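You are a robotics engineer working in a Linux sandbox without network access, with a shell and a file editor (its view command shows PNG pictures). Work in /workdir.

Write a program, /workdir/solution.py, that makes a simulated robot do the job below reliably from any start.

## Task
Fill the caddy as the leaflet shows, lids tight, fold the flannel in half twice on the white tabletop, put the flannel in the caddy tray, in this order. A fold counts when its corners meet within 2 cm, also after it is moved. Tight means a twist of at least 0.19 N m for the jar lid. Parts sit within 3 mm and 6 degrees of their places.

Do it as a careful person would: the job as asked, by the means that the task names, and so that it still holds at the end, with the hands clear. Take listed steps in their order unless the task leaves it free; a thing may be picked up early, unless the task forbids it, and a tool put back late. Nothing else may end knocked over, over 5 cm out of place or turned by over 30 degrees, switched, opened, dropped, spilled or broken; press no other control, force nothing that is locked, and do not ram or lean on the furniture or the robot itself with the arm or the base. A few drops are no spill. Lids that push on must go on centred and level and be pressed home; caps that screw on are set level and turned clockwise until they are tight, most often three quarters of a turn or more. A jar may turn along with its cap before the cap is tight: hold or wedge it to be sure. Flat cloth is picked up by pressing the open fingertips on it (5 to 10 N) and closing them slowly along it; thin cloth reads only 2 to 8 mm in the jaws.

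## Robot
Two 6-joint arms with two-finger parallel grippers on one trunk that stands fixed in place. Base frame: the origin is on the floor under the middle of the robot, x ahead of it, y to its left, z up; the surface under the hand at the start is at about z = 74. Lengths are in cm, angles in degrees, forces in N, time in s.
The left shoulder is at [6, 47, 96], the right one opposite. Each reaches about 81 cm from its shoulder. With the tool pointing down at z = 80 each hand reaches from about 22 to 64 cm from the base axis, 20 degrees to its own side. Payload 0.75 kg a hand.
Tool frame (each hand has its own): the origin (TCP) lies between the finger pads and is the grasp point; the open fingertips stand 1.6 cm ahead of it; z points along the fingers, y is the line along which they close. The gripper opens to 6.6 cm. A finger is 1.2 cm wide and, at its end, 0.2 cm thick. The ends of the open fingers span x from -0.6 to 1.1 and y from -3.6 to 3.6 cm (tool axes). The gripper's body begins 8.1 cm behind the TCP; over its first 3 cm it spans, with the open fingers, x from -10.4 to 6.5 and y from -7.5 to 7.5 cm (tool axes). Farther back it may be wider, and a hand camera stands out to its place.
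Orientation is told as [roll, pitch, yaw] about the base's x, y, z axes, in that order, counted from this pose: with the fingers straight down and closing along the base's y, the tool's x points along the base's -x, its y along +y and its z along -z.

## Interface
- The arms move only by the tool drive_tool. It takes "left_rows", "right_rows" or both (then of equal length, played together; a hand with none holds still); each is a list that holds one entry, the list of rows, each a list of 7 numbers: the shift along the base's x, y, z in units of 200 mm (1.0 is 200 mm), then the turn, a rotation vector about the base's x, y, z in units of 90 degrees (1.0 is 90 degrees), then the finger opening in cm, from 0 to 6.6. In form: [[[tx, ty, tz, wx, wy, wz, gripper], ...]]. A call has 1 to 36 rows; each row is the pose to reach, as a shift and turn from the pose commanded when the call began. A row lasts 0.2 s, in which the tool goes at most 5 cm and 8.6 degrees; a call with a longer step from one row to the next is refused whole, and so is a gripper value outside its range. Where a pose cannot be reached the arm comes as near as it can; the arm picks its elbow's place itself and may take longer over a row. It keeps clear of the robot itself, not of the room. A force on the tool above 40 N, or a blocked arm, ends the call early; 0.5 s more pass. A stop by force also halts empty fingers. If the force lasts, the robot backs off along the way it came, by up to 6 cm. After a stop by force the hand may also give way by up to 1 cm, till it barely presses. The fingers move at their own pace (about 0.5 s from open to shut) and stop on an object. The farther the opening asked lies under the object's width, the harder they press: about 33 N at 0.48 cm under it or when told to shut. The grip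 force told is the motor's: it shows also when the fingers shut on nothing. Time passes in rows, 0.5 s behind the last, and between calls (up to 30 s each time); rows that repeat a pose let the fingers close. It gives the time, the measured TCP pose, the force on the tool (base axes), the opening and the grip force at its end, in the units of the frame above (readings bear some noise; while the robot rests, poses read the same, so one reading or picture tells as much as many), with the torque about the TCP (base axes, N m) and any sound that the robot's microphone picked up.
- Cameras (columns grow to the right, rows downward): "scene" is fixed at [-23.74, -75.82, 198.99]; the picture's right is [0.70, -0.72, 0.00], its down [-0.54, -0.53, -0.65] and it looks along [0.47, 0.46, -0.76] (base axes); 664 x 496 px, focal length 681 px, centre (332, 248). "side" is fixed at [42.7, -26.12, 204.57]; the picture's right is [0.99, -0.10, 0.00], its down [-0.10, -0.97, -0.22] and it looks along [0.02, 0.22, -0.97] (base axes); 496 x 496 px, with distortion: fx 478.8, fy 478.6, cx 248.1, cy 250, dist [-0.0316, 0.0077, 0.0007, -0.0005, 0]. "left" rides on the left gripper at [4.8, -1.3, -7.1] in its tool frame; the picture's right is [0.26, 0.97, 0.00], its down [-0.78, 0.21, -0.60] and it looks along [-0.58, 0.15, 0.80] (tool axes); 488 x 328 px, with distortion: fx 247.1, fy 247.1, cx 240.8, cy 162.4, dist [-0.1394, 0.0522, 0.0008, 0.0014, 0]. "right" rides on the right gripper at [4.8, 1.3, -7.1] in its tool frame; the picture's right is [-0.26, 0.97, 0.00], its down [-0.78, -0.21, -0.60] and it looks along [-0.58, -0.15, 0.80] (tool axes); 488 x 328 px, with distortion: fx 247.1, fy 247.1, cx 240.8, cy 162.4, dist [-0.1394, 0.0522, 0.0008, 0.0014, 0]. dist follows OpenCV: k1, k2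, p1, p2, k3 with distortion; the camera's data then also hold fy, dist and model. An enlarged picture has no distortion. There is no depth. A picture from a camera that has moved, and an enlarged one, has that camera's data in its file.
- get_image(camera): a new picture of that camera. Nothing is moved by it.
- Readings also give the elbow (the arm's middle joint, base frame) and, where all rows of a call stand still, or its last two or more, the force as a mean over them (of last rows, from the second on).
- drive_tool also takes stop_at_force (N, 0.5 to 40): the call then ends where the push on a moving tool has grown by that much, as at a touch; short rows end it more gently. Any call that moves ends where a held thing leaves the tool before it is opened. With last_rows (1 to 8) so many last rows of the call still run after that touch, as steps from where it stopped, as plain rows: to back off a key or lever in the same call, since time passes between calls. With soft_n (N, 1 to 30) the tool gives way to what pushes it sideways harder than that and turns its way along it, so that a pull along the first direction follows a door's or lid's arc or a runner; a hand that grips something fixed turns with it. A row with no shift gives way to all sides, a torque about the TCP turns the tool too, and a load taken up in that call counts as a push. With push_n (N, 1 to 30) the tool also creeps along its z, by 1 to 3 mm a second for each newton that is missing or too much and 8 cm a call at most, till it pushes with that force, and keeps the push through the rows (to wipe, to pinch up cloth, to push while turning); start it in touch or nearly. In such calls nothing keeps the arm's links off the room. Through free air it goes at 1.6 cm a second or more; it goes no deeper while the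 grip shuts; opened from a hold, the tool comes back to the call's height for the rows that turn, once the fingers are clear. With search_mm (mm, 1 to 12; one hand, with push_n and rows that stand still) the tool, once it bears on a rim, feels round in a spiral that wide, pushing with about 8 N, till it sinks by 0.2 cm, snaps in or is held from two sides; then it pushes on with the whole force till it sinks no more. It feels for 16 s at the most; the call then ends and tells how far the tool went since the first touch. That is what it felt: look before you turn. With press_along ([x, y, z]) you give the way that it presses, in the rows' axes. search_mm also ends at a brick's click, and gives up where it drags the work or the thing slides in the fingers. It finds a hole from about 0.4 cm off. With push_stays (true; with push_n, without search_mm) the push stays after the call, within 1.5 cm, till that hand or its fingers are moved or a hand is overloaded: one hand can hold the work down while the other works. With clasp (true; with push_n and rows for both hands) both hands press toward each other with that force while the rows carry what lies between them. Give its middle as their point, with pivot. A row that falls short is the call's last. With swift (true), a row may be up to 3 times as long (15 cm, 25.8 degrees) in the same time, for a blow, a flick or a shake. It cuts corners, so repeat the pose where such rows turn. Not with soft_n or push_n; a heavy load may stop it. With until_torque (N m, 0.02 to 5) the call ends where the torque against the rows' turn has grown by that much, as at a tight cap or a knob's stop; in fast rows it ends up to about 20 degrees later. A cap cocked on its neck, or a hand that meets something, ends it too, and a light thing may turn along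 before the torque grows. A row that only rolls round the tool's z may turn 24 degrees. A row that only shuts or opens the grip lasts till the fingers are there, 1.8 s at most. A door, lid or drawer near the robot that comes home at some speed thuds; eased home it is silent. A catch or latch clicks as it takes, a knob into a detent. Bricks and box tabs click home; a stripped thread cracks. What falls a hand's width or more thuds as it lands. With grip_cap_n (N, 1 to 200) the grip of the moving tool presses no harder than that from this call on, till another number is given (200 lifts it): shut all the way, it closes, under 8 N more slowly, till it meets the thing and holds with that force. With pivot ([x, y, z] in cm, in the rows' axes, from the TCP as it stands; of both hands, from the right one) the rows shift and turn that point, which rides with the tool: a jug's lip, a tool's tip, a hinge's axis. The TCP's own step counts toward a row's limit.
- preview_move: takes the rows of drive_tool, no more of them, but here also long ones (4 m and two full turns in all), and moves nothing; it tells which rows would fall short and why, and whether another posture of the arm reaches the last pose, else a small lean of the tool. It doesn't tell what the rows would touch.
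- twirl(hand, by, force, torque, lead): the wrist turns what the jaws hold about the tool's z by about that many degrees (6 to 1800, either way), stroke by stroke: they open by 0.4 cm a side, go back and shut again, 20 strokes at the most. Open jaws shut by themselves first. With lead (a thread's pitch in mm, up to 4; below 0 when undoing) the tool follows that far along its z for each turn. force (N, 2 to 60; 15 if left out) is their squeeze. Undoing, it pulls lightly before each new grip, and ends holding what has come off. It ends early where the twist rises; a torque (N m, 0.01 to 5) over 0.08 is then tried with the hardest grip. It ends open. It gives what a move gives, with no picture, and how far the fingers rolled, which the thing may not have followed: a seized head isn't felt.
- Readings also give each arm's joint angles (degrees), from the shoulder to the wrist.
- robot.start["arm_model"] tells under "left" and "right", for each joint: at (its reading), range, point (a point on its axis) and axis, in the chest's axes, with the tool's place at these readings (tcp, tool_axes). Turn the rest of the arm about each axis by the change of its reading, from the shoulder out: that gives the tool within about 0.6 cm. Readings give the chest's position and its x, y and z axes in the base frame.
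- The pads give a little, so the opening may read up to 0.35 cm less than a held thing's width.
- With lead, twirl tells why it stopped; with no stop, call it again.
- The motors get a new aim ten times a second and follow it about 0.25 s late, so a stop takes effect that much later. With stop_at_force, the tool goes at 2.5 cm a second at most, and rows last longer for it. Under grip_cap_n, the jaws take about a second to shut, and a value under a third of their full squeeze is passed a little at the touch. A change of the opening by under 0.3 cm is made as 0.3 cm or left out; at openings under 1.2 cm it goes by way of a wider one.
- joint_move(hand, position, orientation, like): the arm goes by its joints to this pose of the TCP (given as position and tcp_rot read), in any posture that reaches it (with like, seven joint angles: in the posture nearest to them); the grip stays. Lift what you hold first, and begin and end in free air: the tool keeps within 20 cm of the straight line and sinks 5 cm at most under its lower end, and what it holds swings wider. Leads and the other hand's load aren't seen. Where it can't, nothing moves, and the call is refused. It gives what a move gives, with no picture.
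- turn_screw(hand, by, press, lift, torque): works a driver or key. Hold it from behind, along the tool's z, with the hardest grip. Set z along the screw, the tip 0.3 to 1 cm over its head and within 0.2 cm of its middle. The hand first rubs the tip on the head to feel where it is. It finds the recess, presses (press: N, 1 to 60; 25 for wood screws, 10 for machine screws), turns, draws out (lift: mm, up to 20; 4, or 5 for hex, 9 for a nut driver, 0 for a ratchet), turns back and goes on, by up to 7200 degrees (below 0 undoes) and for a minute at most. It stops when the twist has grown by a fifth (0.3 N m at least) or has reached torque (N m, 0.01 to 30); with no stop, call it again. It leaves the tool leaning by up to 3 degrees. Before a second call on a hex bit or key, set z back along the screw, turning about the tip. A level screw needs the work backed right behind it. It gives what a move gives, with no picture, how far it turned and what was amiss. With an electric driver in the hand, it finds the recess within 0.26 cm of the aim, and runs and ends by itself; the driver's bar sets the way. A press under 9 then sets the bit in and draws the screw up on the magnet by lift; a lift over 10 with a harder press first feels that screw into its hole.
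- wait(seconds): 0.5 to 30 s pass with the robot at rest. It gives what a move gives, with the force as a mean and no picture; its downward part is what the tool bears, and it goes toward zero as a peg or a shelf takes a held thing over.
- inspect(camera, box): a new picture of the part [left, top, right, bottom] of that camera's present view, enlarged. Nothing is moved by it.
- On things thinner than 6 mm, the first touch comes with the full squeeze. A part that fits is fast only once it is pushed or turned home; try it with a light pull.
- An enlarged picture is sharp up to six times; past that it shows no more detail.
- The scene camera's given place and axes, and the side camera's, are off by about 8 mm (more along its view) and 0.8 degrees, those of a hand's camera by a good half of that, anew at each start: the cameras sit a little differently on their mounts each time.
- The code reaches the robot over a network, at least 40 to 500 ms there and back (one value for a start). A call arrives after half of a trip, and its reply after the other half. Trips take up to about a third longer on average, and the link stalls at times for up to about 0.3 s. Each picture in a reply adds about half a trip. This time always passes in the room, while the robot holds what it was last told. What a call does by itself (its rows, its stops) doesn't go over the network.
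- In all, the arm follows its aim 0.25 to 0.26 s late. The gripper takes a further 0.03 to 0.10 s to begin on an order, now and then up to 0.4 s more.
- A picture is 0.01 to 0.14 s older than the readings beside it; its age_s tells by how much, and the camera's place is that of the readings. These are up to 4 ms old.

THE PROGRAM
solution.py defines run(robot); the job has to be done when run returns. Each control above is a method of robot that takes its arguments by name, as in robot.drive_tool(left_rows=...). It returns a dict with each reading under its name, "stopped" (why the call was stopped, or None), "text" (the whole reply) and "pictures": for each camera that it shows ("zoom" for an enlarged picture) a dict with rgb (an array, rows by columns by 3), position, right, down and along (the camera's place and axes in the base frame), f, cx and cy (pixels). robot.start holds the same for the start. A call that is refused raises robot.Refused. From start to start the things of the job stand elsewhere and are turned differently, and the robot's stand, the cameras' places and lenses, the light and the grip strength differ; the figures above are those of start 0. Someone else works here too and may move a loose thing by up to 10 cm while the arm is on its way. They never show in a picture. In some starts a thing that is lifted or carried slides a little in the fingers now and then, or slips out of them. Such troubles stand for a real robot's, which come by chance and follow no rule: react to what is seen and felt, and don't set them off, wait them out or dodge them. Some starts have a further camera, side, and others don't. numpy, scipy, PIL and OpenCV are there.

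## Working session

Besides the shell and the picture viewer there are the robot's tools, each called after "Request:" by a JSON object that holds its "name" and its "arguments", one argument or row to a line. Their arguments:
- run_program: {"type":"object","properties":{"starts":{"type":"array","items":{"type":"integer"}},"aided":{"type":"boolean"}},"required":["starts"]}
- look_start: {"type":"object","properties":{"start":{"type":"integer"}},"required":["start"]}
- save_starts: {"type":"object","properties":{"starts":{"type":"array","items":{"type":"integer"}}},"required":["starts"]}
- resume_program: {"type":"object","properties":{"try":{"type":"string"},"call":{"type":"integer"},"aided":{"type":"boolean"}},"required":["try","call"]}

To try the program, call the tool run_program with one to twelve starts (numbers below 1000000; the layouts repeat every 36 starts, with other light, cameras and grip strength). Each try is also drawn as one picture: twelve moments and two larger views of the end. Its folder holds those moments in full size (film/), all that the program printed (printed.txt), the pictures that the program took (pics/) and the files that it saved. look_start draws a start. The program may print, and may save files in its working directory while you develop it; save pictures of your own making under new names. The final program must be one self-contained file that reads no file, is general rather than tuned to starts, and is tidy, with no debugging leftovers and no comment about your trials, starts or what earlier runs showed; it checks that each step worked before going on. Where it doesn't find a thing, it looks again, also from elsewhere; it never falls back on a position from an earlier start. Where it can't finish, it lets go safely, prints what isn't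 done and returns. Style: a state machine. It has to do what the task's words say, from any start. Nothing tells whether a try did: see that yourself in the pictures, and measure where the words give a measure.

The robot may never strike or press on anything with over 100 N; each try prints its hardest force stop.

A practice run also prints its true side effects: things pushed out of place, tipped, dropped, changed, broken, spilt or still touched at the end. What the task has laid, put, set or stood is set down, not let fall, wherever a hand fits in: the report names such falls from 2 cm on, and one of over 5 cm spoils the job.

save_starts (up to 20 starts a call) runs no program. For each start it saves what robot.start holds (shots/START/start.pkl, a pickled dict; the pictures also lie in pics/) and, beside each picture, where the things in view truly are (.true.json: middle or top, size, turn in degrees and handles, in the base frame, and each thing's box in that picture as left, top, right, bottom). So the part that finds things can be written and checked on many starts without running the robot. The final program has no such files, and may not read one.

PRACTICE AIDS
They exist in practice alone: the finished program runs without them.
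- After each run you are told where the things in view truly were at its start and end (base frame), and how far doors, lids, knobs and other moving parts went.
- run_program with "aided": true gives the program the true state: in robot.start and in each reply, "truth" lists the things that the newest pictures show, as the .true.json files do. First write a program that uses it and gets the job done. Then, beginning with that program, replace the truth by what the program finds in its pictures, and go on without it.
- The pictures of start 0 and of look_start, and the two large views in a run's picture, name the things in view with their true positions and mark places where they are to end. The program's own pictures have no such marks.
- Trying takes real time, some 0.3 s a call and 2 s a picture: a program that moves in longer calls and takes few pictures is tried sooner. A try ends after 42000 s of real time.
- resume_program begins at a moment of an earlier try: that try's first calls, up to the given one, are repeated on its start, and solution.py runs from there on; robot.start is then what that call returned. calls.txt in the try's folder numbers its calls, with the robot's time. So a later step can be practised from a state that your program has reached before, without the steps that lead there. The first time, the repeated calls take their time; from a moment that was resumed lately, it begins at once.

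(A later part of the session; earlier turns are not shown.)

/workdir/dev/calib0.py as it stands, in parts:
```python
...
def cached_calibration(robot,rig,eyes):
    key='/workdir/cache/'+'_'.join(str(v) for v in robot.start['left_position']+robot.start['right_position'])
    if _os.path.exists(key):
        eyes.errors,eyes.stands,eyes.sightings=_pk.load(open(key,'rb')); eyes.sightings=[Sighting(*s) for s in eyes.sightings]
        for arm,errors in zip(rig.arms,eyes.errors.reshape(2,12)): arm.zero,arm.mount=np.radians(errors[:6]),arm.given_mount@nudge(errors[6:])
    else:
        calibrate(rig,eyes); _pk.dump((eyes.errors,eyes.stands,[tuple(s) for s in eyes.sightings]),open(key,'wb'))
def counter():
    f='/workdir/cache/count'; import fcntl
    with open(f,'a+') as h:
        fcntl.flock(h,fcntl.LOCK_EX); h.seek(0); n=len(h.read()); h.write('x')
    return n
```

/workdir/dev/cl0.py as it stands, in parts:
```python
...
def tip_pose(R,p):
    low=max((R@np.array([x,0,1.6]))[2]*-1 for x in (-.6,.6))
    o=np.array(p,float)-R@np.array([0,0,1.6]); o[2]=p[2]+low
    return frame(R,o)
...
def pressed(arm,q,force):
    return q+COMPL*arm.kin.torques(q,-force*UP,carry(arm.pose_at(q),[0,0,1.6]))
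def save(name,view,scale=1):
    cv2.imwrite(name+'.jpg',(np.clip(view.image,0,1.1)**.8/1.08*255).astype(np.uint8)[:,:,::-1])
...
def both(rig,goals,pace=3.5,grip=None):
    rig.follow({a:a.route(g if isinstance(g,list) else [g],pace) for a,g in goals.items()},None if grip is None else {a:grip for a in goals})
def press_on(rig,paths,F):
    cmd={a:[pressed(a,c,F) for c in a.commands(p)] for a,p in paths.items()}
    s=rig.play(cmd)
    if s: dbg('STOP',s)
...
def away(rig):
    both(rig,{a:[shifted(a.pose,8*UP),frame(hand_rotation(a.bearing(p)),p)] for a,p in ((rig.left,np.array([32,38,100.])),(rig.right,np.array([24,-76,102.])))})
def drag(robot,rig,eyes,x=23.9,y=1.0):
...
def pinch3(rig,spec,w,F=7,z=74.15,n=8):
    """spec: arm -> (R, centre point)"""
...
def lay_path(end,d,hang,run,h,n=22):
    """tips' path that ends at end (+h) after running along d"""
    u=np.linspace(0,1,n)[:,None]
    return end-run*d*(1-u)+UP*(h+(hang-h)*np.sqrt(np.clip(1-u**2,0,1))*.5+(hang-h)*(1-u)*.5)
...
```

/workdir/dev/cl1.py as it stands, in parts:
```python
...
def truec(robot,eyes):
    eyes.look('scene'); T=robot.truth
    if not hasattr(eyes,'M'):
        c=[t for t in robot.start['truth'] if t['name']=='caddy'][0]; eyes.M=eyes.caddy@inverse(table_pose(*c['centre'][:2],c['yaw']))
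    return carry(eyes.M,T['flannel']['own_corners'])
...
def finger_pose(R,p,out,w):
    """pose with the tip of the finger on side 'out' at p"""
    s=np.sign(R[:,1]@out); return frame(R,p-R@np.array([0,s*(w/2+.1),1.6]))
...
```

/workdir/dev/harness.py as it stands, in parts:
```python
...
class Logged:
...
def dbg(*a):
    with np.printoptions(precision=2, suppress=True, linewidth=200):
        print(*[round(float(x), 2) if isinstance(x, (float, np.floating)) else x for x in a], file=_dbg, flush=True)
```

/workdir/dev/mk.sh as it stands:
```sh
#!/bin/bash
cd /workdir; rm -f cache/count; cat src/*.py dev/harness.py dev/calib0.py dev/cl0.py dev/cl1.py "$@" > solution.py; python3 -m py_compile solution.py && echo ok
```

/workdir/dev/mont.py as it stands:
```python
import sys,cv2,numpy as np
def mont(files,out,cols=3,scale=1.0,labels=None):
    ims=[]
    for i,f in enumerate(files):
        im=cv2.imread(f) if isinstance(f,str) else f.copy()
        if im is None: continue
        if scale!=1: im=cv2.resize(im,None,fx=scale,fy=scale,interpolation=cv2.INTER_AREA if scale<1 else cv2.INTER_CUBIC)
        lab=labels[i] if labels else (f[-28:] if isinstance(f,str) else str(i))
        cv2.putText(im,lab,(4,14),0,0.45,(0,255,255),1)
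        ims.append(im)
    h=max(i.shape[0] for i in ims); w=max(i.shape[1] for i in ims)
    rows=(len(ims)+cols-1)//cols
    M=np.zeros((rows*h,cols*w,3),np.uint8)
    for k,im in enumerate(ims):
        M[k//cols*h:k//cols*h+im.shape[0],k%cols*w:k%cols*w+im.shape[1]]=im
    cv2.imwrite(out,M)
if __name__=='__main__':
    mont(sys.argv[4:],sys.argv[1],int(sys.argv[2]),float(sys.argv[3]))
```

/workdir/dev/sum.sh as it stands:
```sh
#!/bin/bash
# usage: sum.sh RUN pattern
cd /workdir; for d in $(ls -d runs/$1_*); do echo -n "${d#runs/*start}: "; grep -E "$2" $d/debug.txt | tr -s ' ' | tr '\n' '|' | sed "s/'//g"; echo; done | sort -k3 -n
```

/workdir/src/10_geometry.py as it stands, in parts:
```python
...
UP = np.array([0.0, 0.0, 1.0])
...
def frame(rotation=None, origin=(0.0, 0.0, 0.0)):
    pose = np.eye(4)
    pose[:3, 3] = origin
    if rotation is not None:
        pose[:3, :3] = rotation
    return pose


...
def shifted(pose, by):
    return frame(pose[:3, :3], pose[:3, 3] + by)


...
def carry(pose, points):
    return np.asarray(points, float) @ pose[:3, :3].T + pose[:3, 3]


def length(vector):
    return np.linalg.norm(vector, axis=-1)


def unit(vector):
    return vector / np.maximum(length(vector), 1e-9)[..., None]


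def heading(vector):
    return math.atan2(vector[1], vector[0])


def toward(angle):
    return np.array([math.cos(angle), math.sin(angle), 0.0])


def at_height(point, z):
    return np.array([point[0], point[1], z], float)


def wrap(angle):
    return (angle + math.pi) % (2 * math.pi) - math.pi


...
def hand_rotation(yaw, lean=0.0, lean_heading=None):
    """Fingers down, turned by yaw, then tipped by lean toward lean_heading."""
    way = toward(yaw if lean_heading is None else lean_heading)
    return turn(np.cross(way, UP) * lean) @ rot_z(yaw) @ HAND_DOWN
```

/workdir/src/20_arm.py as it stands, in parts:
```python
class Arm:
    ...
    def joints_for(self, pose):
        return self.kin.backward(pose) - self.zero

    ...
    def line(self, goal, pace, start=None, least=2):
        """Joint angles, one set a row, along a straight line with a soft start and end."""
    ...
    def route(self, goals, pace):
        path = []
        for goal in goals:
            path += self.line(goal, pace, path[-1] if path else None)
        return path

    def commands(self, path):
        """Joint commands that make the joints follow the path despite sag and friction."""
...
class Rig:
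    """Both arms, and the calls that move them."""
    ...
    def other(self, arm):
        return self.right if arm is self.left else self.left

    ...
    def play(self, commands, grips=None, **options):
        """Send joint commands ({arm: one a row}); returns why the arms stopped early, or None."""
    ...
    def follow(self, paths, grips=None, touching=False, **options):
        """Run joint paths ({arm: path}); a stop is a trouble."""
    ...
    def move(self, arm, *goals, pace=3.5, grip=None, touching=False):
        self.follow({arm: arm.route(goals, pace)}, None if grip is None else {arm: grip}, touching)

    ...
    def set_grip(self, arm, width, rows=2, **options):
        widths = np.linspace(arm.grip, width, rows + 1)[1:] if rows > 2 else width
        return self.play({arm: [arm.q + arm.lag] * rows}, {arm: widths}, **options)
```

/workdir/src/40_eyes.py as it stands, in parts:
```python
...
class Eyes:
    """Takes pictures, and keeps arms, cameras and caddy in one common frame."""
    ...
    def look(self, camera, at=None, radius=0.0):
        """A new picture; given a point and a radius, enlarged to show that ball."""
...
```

Request:
{"name": "run_program", "arguments": {
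  "starts": [33,69,105,141,177,213],
  "aided": true
}}

```text
start 33: the program ran to its end; ended at 173 s after 90 calls; force stops 1, the hardest at 54 N; side effects: none; picture: runs/022_start33/film.png
truly, at the start (base frame, cm): caddy middle [46.9, -31.0, 75.5], turned 70.0 degrees; soaking jar middle [32.6, 28.0, 76.8], turned -9.0 degrees; ring sieve middle [32.9, 40.0, 76.3], turned 20.0 degrees; silver wash bottle middle [48.6, 54.4, 78.5], turned 135.0 degrees; eye loupe middle [44.2, 34.2, 76.2], turned -122.0 degrees; ring brush middle [26.3, 32.2, 78.5], turned -59.0 degrees; jar lid middle [54.0, 41.6, 74.7], turned 42.0 degrees; bottle cap middle [50.0, 23.3, 75.0], turned -127.0 degrees; flannel middle [47.0, 6.3, 74.2], its own corners [[30.8, 19.1, 74.1], [33.7, -9.3, 74.3], [63.2, -6.6, 74.1], [60.5, 21.9, 74.1]], 97% lying open; white tabletop top [56.2, 7.5, 74.0], turned -90.0 degrees; caddy tray top [42.6, -29.5, 74.8], turned 70.0 degrees
truly, at the end (base frame, cm): caddy middle [46.9, -31.0, 75.5], turned 70.0 degrees; soaking jar middle [32.6, 28.0, 76.8], turned -9.0 degrees; ring sieve middle [32.9, 40.0, 76.3], turned 20.0 degrees; silver wash bottle middle [48.6, 54.4, 78.5], turned 135.0 degrees; eye loupe middle [44.2, 34.2, 76.2], turned -122.0 degrees; ring brush middle [26.3, 32.2, 78.5], turned -59.0 degrees; jar lid middle [54.0, 41.6, 74.7], turned 42.0 degrees; bottle cap middle [50.0, 23.3, 75.0], turned -127.0 degrees; flannel middle [36.2, 10.7, 75.2], its own corners [[41.6, -1.5, 74.5], [30.6, 4.7, 74.4], [29.7, 5.1, 74.1], [42.0, 1.5, 75.2]], 33% lying open; white tabletop top [56.2, 7.5, 74.0], turned -90.0 degrees; caddy tray top [42.6, -29.5, 74.8], turned 70.0 degrees

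start 69: the program ran to its end; ended at 167 s after 91 calls; force stops 1, the hardest at 50 N; side effects: none; picture: runs/022_start69/film.png
truly, at the start (base frame, cm): caddy middle [46.9, -31.1, 75.5], turned 70.0 degrees; soaking jar middle [32.6, 27.9, 76.8], turned -9.0 degrees; ring sieve middle [32.9, 40.0, 76.3], turned 20.0 degrees; silver wash bottle middle [48.6, 54.3, 78.5], turned 135.0 degrees; eye loupe middle [44.2, 34.2, 76.2], turned -122.0 degrees; ring brush middle [26.3, 32.2, 78.5], turned -59.0 degrees; jar lid middle [54.0, 41.6, 74.7], turned 42.0 degrees; bottle cap middle [50.0, 23.3, 75.0], turned -127.0 degrees; flannel middle [47.0, 6.3, 74.2], its own corners [[30.8, 19.1, 74.1], [33.6, -9.3, 74.3], [63.2, -6.6, 74.1], [60.5, 21.9, 74.1]], 97% lying open; white tabletop top [56.2, 7.5, 74.0], turned -90.0 degrees; caddy tray top [42.6, -29.5, 74.8], turned 70.0 degrees
truly, at the end (base frame, cm): caddy middle [46.9, -31.1, 75.5], turned 70.0 degrees; soaking jar middle [32.6, 27.9, 76.8], turned -9.0 degrees; ring sieve middle [32.9, 40.0, 76.3], turned 20.0 degrees; silver wash bottle middle [48.6, 54.3, 78.5], turned 135.0 degrees; eye loupe middle [44.2, 34.2, 76.2], turned -122.0 degrees; ring brush middle [26.3, 32.2, 78.5], turned -59.0 degrees; jar lid middle [54.0, 41.6, 74.7], turned 42.0 degrees; bottle cap middle [50.0, 23.3, 75.0], turned -127.0 degrees; flannel middle [37.6, 7.9, 75.0], its own corners [[32.1, 0.4, 74.7], [31.3, 1.3, 74.6], [31.5, 1.8, 74.1], [31.3, 2.6, 76.3]], 24% lying open; white tabletop top [56.2, 7.5, 74.0], turned -90.0 degrees; caddy tray top [42.6, -29.5, 74.8], turned 70.0 degrees

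start 105: the program ran to its end; ended at 183 s after 88 calls; force stops 0; side effects: none; picture: runs/022_start105/film.png
truly, at the start (base frame, cm): caddy middle [46.9, -31.1, 75.5], turned 70.0 degrees; soaking jar middle [32.6, 27.9, 76.8], turned -9.0 degrees; ring sieve middle [32.9, 40.0, 76.3], turned 20.0 degrees; silver wash bottle middle [48.6, 54.3, 78.5], turned 135.0 degrees; eye loupe middle [44.2, 34.2, 76.2], turned -122.0 degrees; ring brush middle [26.3, 32.2, 78.5], turned -59.0 degrees; jar lid middle [54.0, 41.6, 74.7], turned 42.0 degrees; bottle cap middle [50.0, 23.3, 75.0], turned -127.0 degrees; flannel middle [47.0, 6.3, 74.2], its own corners [[30.8, 19.1, 74.1], [33.6, -9.3, 74.3], [63.2, -6.6, 74.1], [60.5, 21.9, 74.1]], 97% lying open; white tabletop top [56.2, 7.5, 74.0], turned -90.0 degrees; caddy tray top [42.6, -29.5, 74.8], turned 70.0 degrees
truly, at the end (base frame, cm): caddy middle [46.9, -31.1, 75.5], turned 70.0 degrees; soaking jar middle [32.6, 27.9, 76.8], turned -9.0 degrees; ring sieve middle [32.9, 40.0, 76.3], turned 20.0 degrees; silver wash bottle middle [48.6, 54.3, 78.5], turned 135.0 degrees; eye loupe middle [44.2, 34.2, 76.2], turned -122.0 degrees; ring brush middle [26.3, 32.2, 78.5], turned -59.0 degrees; jar lid middle [54.0, 41.6, 74.7], turned 42.0 degrees; bottle cap middle [50.0, 23.3, 75.0], turned -127.0 degrees; flannel middle [37.3, 7.9, 75.0], its own corners [[29.2, 0.3, 74.7], [29.3, 2.0, 74.5], [35.0, 2.9, 74.1], [27.5, 9.6, 74.1]], 28% lying open; white tabletop top [56.2, 7.5, 74.0], turned -90.0 degrees; caddy tray top [42.6, -29.5, 74.8], turned 70.0 degrees

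start 141: the program ran to its end; ended at 187 s after 90 calls; force stops 0; side effects: none; picture: runs/022_start141/film.png
truly, at the start (base frame, cm): caddy middle [46.9, -31.1, 75.5], turned 70.0 degrees; soaking jar middle [32.6, 27.9, 76.8], turned -9.0 degrees; ring sieve middle [32.9, 40.0, 76.3], turned 20.0 degrees; silver wash bottle middle [48.6, 54.3, 78.5], turned 135.0 degrees; eye loupe middle [44.2, 34.2, 76.2], turned -122.0 degrees; ring brush middle [26.3, 32.2, 78.5], turned -59.0 degrees; jar lid middle [54.0, 41.6, 74.7], turned 42.0 degrees; bottle cap middle [50.0, 23.3, 75.0], turned -127.0 degrees; flannel middle [47.0, 6.3, 74.2], its own corners [[30.8, 19.1, 74.1], [33.6, -9.3, 74.3], [63.2, -6.6, 74.1], [60.5, 21.9, 74.1]], 97% lying open; white tabletop top [56.2, 7.5, 74.0], turned -90.0 degrees; caddy tray top [42.6, -29.5, 74.8], turned 70.0 degrees
truly, at the end (base frame, cm): caddy middle [46.9, -31.1, 75.5], turned 70.0 degrees; soaking jar middle [32.6, 27.9, 76.8], turned -9.0 degrees; ring sieve middle [32.9, 40.0, 76.3], turned 20.0 degrees; silver wash bottle middle [48.6, 54.3, 78.5], turned 135.0 degrees; eye loupe middle [44.2, 34.2, 76.2], turned -122.0 degrees; ring brush middle [26.3, 32.2, 78.5], turned -59.0 degrees; jar lid middle [54.0, 41.6, 74.7], turned 42.0 degrees; bottle cap middle [50.0, 23.3, 75.0], turned -127.0 degrees; flannel middle [38.1, 10.2, 74.8], its own corners [[32.2, 2.0, 74.7], [32.6, 2.2, 74.3], [31.2, 3.1, 74.2], [30.2, 6.0, 75.6]], 25% lying open; white tabletop top [56.2, 7.5, 74.0], turned -90.0 degrees; caddy tray top [42.6, -29.5, 74.8], turned 70.0 degrees

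start 177: the program ran to its end; ended at 175 s after 91 calls; force stops 1, the hardest at 45 N; side effects: none; picture: runs/022_start177/film.png
truly, at the start (base frame, cm): caddy middle [46.9, -31.1, 75.5], turned 70.0 degrees; soaking jar middle [32.6, 27.9, 76.8], turned -9.0 degrees; ring sieve middle [32.9, 40.0, 76.3], turned 20.0 degrees; silver wash bottle middle [48.6, 54.3, 78.5], turned 135.0 degrees; eye loupe middle [44.2, 34.2, 76.2], turned -122.0 degrees; ring brush middle [26.3, 32.2, 78.5], turned -59.0 degrees; jar lid middle [54.0, 41.6, 74.7], turned 42.0 degrees; bottle cap middle [50.0, 23.3, 75.0], turned -127.0 degrees; flannel middle [47.0, 6.3, 74.2], its own corners [[30.8, 19.1, 74.1], [33.6, -9.3, 74.3], [63.2, -6.6, 74.1], [60.5, 21.9, 74.1]], 97% lying open; white tabletop top [56.2, 7.5, 74.0], turned -90.0 degrees; caddy tray top [42.6, -29.5, 74.8], turned 70.0 degrees
truly, at the end (base frame, cm): caddy middle [46.9, -31.1, 75.5], turned 70.0 degrees; soaking jar middle [32.6, 27.9, 76.8], turned -9.0 degrees; ring sieve middle [32.9, 40.0, 76.3], turned 20.0 degrees; silver wash bottle middle [48.6, 54.3, 78.5], turned 135.0 degrees; eye loupe middle [44.2, 34.2, 76.2], turned -122.0 degrees; ring brush middle [26.3, 32.2, 78.5], turned -59.0 degrees; jar lid middle [54.0, 41.6, 74.7], turned 42.0 degrees; bottle cap middle [50.0, 23.3, 75.0], turned -127.0 degrees; flannel middle [36.9, 6.4, 75.3], its own corners [[33.9, -4.3, 74.1], [44.3, 0.7, 74.3], [31.7, 6.5, 74.1], [32.5, 9.7, 74.5]], 31% lying open; white tabletop top [56.2, 7.5, 74.0], turned -90.0 degrees; caddy tray top [42.6, -29.5, 74.8], turned 70.0 degrees

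start 213: the program ran to its end; ended at 186 s after 90 calls; force stops 1, the hardest at 50 N; side effects: none; picture: runs/022_start213/film.png
truly, at the start (base frame, cm): caddy middle [46.9, -31.0, 75.5], turned 70.0 degrees; soaking jar middle [32.6, 28.0, 76.8], turned -9.0 degrees; ring sieve middle [32.9, 40.0, 76.3], turned 20.0 degrees; silver wash bottle middle [48.6, 54.4, 78.5], turned 135.0 degrees; eye loupe middle [44.2, 34.2, 76.2], turned -122.0 degrees; ring brush middle [26.3, 32.2, 78.5], turned -59.0 degrees; jar lid middle [54.0, 41.6, 74.7], turned 42.0 degrees; bottle cap middle [50.0, 23.3, 75.0], turned -127.0 degrees; flannel middle [47.0, 6.3, 74.2], its own corners [[30.8, 19.1, 74.1], [33.7, -9.3, 74.3], [63.2, -6.6, 74.1], [60.5, 21.9, 74.1]], 97% lying open; white tabletop top [56.2, 7.5, 74.0], turned -90.0 degrees; caddy tray top [42.6, -29.5, 74.8], turned 70.0 degrees
truly, at the end (base frame, cm): caddy middle [46.9, -31.0, 75.5], turned 70.0 degrees; soaking jar middle [32.6, 28.0, 76.8], turned -9.0 degrees; ring sieve middle [32.9, 40.0, 76.3], turned 20.0 degrees; silver wash bottle middle [48.6, 54.4, 78.5], turned 135.0 degrees; eye loupe middle [44.2, 34.2, 76.2], turned -122.0 degrees; ring brush middle [26.3, 32.2, 78.5], turned -59.0 degrees; jar lid middle [54.0, 41.6, 74.7], turned 42.0 degrees; bottle cap middle [50.0, 23.3, 75.0], turned -127.0 degrees; flannel middle [38.6, 9.3, 75.3], its own corners [[36.8, 3.6, 74.1], [33.2, 5.6, 74.2], [31.0, 3.1, 74.1], [35.2, 2.1, 75.9]], 21% lying open; white tabletop top [56.2, 7.5, 74.0], turned -90.0 degrees; caddy tray top [42.6, -29.5, 74.8], turned 70.0 degrees
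```

```bash
cd /workdir && dev/sum.sh 022 'VAR|GAP|FOLD|CARRY|STOP' | tr '|' '\n'; python3 dev/mont.py view/a.png 7 0.5 $(for s in 33 69 105 141 177 213; do for k in s1 c0h c0z c1h c1z c2h c2z; do echo runs/022_start${s}/$k.jpg; done; done)
```

```text
141: VAR 0 ({side: 4.0, rel: b, w: 4.0, k: -1.2}, bec)
GAP1 [0.4 0.2] [ 0.2 -0. ]
FOLD2 1.96 0.33 hem 3.77 lift [9.6 7.8] slid [0. 0.] [ 0.1 -0.1] gap [ 0.2 -0. 1.69 -1.21 1.32 2.19] z [1.9 0.4 0.1 2.1] SPREAD 3.43
CARRY b stop 2.57 0.33 [[0.5, -0.9, -2.3], [0.6, -0.2, 3.8], [0.1, 0.6, 1.5]] SPREAD 4.61
CARRY e stop 2.55 0.26 [[-2.5, 0.8, -1.4], [2.2, -0.4, 3.1], [0.2, 0.2, 1.8]] SPREAD 4.47
CARRY c 2.53 0.57 [[-1.4, -0.4, -2.3], [0.9, -0.2, 3.9], [0.2, 0.7, 1.6]] SPREAD 4.68

213: VAR 1 ({side: 4.0, rel: b, w: 4.8, k: -1.2}, ebB)
GAP1 [ 0.5 -0. ] [ 0.8 -0.11]
FOLD2 stop 2.42 0.74 hem 4.7 lift [9.7 7.6] slid [-0. -0.1] [0. 0.] gap [ 0.8 -0.11 0.4 -0.4 2.31 1.88] z [1.3 0.3 0.1 3.5] SPREAD 4.37
CARRY e 2.64 0.31 [[-1.6, 6.3, 3.8], [3.4, -2.3, 1.1], [0.1, 0.5, 2.3]] SPREAD 9.7
CARRY b stop 2.62 0.34 [[-0.3, 3.7, 2.8], [-3.0, -3.7, -2.8], [0.4, 0.9, 2.8]] SPREAD 5.29
CARRY B 2.45 0.29 [[-1.9, 3.8, 2.4], [-2.8, -1.5, -3.2], [0.1, 0.1, 1.9]] SPREAD 5.82

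33: VAR 2 ({side: 4.0, rel: b, w: 5.5, k: -1.2}, cBe)
GAP1 [1.1 0.29] [0.4 0.2]
FOLD2 2.79 0.48 hem 4.9 lift [8.8 7.1] slid [-0. -0.1] [0. 0.] gap [ 0.4 0.2 -0.2 0.4 1.21 1.29] z [1.2 0.5 0.1 1.7] SPREAD 2.14
CARRY c 2.46 0.78 [[0.4, 2.7, 4.0], [-0.2, -9.4, -7.7], [0.1, 0.4, 1.5]] SPREAD 9.75
CARRY B stop 2.59 0.63 [[-0.0, -1.5, -2.0], [0.7, -10.9, -7.4], [0.1, 0.4, 1.2]] SPREAD 11.72
CARRY e stop 2.62 0.69 [[-0.0, -0.9, 2.0], [1.0, -12.6, -11.7], [0.1, 0.5, 1.2]] SPREAD 13.61

105: VAR 3 ({side: 5.2, rel: b, w: 4.0, k: -1.2}, Bce)
GAP1 [0.4 0.2] [ 0.1 -0. ]
FOLD2 1.96 0.28 hem 3.67 lift [9.7 8.5] slid [0. 0.] [-0.4 -0.3] gap [0.1 0.1 0.8 0.19 1.21 1.49] z [1.2 0.3 0.1 1.8] SPREAD 2.46
CARRY B 2.63 0.64 [[5.4, 1.4, 1.8], [0.6, -1.4, 1.4], [0.1, 0.5, 1.5]] SPREAD 5.52
CARRY c 2.69 0.39 [[-0.8, 1.7, -3.9], [0.8, -1.7, 5.9], [0.1, 0.7, 0.1]] SPREAD 9.53
CARRY e 2.60 0.25 [[5.5, 0.1, -2.8], [1.6, -1.7, 7.3], [0.1, 0.7, 0.1]] SPREAD 10.06

69: VAR 4 ({side: 5.2, rel: b, w: 4.8, k: -1.2}, ecb)
GAP1 [0.7 0.09] [ 0.7 -0.01]
FOLD2 2.39 0.32 hem 4.47 lift [10.2 6.5] slid [ 0.2 -0.6] [-0. -0.1] gap [ 0.7 -0.01 0.49 -0.7 2.13 3.68] z [0.8 0.3 0.1 3.3] SPREAD 5.31
CARRY e 2.56 stop 0.29 [[-0.3, 2.0, 1.0], [0.7, -1.4, 2.3], [0.5, 1.4, 2.9]] SPREAD 4.2
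CARRY c 2.64 0.32 [[0.6, -3.7, -4.0], [1.4, -2.7, -0.8], [0.2, 0.3, 1.9]] SPREAD 5.94
CARRY b 3.02 stop 0.27 [[0.3, 0.7, 0.2], [0.5, -1.0, 1.3], [0.1, 0.7, 2.3]] SPREAD 2.84

177: VAR 5 ({side: 5.2, rel: b, w: 5.5, k: -1.2}, bBe)
GAP1 [0.6 0.19] [0.5 0.1]
FOLD2 2.77 0.44 hem 4.79 lift [9.1 7. ] slid [-0.1 0. ] [-0. -0.2] gap [0.5 0.1 0. 0.2 1.95 5.78] z [1. 0.4 0.1 2.9] SPREAD 6.6
CARRY b stop 2.56 0.84 [[3.9, -0.9, 2.6], [10.2, 0.9, 8.1], [0.1, 0.3, 1.7]] SPREAD 10.92
CARRY B stop 2.35 0.27 [[5.9, -1.5, 3.2], [12.2, 0.8, 10.6], [0.1, 0.1, 0.6]] SPREAD 13.6
CARRY e stop 2.39 0.69 [[2.9, -7.2, 6.2], [13.6, 9.1, 13.5], [0.1, 0.1, 0.5]] SPREAD 14.84
```

View /workdir/view/a.png

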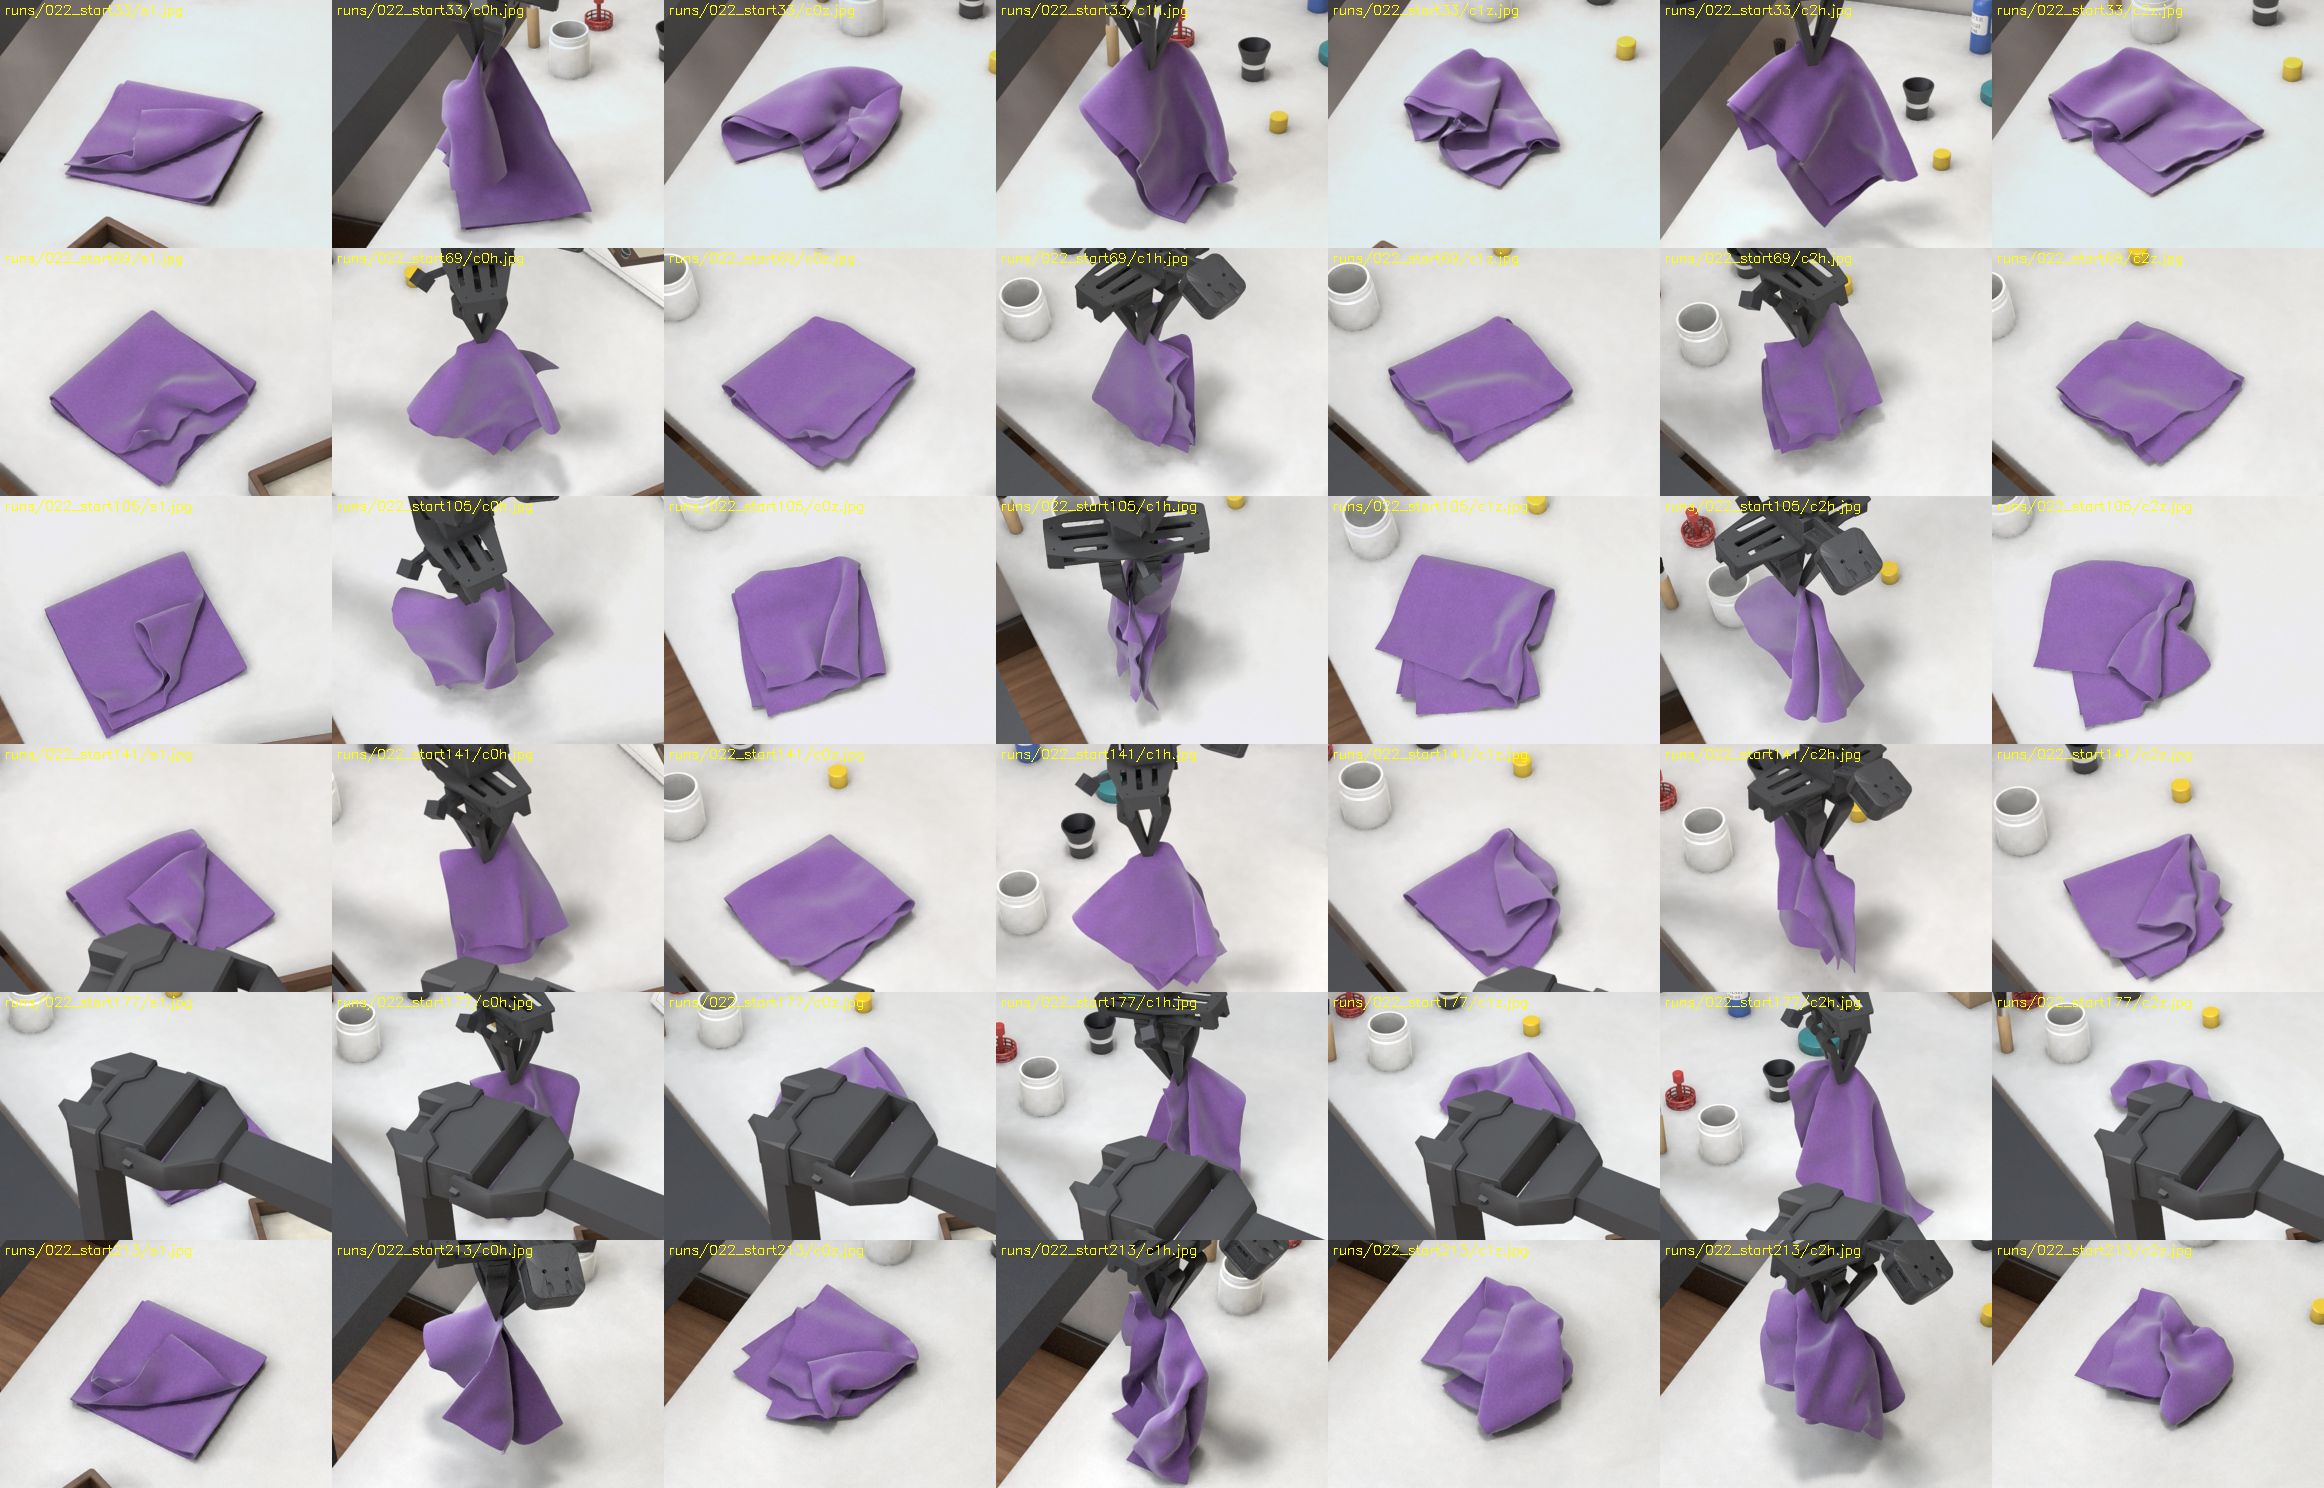

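```bash
cd /workdir
cat >> dev/cl1.py <<'E'
def sweep(rig,fn,n):
    """fn(u)->{arm:pose}"""
    P=[fn(u) for u in (1-np.cos(np.linspace(0,np.pi,n+1)[1:]))/2]; rig.follow({a:[a.joints_for(p[a]) for p in P] for a in P[0]})
def tip_at(R,p): return frame(R,p-R@np.array([0,0,1.6]))
def fold1c(robot,rig,eyes,xm=39.5,yend=10.5):
    L,Rr=rig.left,rig.right
    C=drag(robot,rig,eyes,27); lean=math.radians(14)
    along=unit(at_height(C[3]+C[0]-C[2]-C[1],0)); sd=3.3
    RS={L:hand_rotation(heading(-along),lean),Rr:hand_rotation(heading(along),lean)}
    e={L:(C[3]+C[0])/2-sd*along,Rr:(C[2]+C[1])/2+sd*along}; half=length(e[L]-e[Rr])/2
    both(rig,{k:[shifted(k.pose,6*UP),tip_pose(RS[k],e[k]+8*UP)] for k in e})
    a=pinch3(rig,{k:(RS[k],e[k]) for k in e},4.2)
    both(rig,{k:tip_pose(RS[k],a[k]+17*UP) for k in e},1.5); m0=(a[L]+a[Rr])/2+17*UP; h0=heading(along)
    P=lay_path(np.array([xm,yend,74.15]),Y,14,15,.7); m1=P[0]+2*UP
    def poses(m,h,u):
        ax=toward(h); tl=(1-u)*lean*-ax+u*math.radians(24)*toward(-.9); tr=(1-u)*lean*ax+u*math.radians(14)*toward(1.2)
        return {L:tip_at(hand_rotation(h-math.pi,length(tl),heading(tl)),m+half*ax),Rr:tip_at(hand_rotation(h,length(tr),heading(tr)),m-half*ax)}
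    sweep(rig,lambda u:poses(m0+(m1-m0)*u,h0*(1-u),u),22)
    Q=[poses(p,0,1) for p in P]; rig.follow({k:[k.joints_for(q[k]) for q in Q] for k in a})
    rig.play({k:[k.q+k.lag]*4 for k in a},{k:[1,2,3,4] for k in a})
    both(rig,{k:shifted(k.pose,4*UP+Y) for k in a},1.5); away(rig)
    C=truec(robot,eyes); dbg('GAP1',(C[3]-C[0])[:2],(C[2]-C[1])[:2]); return C
def scoop2(rig,eyes,arm,e,out,lean=35,deep=2.5,F=6,hold=7.5,pace=.5,name=None,push=False):
    yaw=wrap(heading(out)-math.pi/2); yaw=yaw if abs(yaw)<math.pi/2 else wrap(yaw+math.pi)
    B=rig.other(arm); hp=at_height(e-hold*out,74.1); RB=hand_rotation(yaw,math.radians(30),heading(out))
    R=hand_rotation(yaw,math.radians(lean),heading(-out)); e=at_height(e,74.0); w=3.0; s0=.6 if push else 1.5
    def P(s,h=0,x=w): return finger_pose(R,e+s*out+h*UP,out,x)
    rig.follow({B:B.route([tip_at(RB,hp+8*UP),tip_at(RB,hp+1.5*UP)],3.5),arm:arm.route([P(s0,7),P(s0,1.5)],3.5)},{B:.3,arm:w})
    rig.play({B:[pressed(B,c,6) for c in B.commands(B.line(tip_at(RB,hp),.8))],arm:[pressed(arm,c,F) for c in arm.commands(arm.line(P(s0),.8))]})
    if push: press_on(rig,{B:B.line(tip_at(RB,hp+(deep+s0)*out),pace)},6); end=s0
    else: press_on(rig,{arm:arm.line(P(-deep),pace)},F); end=-deep
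    log=[(arm.place-P(end)[:3,3]).round(2).tolist()]
    if name: save(name+'0',eyes.look(arm.side,carry(arm.pose,[0,0,1]),5))
    ws=np.linspace(w,0,8)[1:]; cs=[pressed(arm,c,2) for c in arm.commands([arm.joints_for(P(end,0,x)) for x in ws])]
    s=rig.play({arm:cs+cs[-1:]*2},{arm:ws})
    if s: rig.play({arm:cs[-1:]*4},{arm:0})
    if name: save(name+'1',eyes.look(arm.side,carry(arm.pose,[0,0,1]),5))
    rig.move(B,shifted(B.pose,5*UP-3*out),shifted(B.pose,14*UP-16*out))
    return log+['%.2f'%arm.width]
E
cat > dev/exp16.py <<'E'
VAR=[dict(lean=28),dict(lean=36),dict(lean=44),dict(lean=28,F=14),dict(lean=36,F=14,push=True),dict(lean=44,F=14,push=True)]
def run(robot):
    robot=Logged(robot); n=counter()
    rig=Rig(robot); eyes=Eyes(rig); cached_calibration(robot,rig,eyes); dbg('VAR',n)
    L,Rr=rig.left,rig.right
    C=fold1c(robot,rig,eyes); save('s',eyes.look('scene',np.array([39,4,74]),18))
    for t,(idx,sg) in enumerate((([0,3],1),([1,2],-1),([0,3],1))):
        C=truec(robot,eyes); fw=unit(at_height(C[0]+C[3]-C[1]-C[2],0)); out=np.cross(fw,UP)
        c=C[idx]; e=c.mean(0)-sg*(2.5 if t<2 else 6)*fw; e=e+out*(max(c@out)-e@out); nm='t%d_'%t
        V=VAR[(n+2*t+(t==2))%6]; log=scoop2(rig,eyes,Rr,e,out,name=nm,**V)
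        p0=Rr.pose; rig.move(Rr,shifted(p0,6*UP-2*out),pace=1.5); D=truec(robot,eyes); dbg('TRY',t,V,*log,'->',Rr.width,D[idx,2]-74)
        rig.move(Rr,shifted(p0,.7*UP+.5*out),pace=1.5); rig.set_grip(Rr,1.5,3); rig.move(Rr,shifted(Rr.pose,3*out+1*UP),shifted(Rr.pose,3*out+10*UP))
        D=truec(robot,eyes); dbg('AFTER',D[idx[0]]-D[idx[1]],D[idx,2]-74)
E
dev/mk.sh dev/exp16.py
```

```text
ok
```

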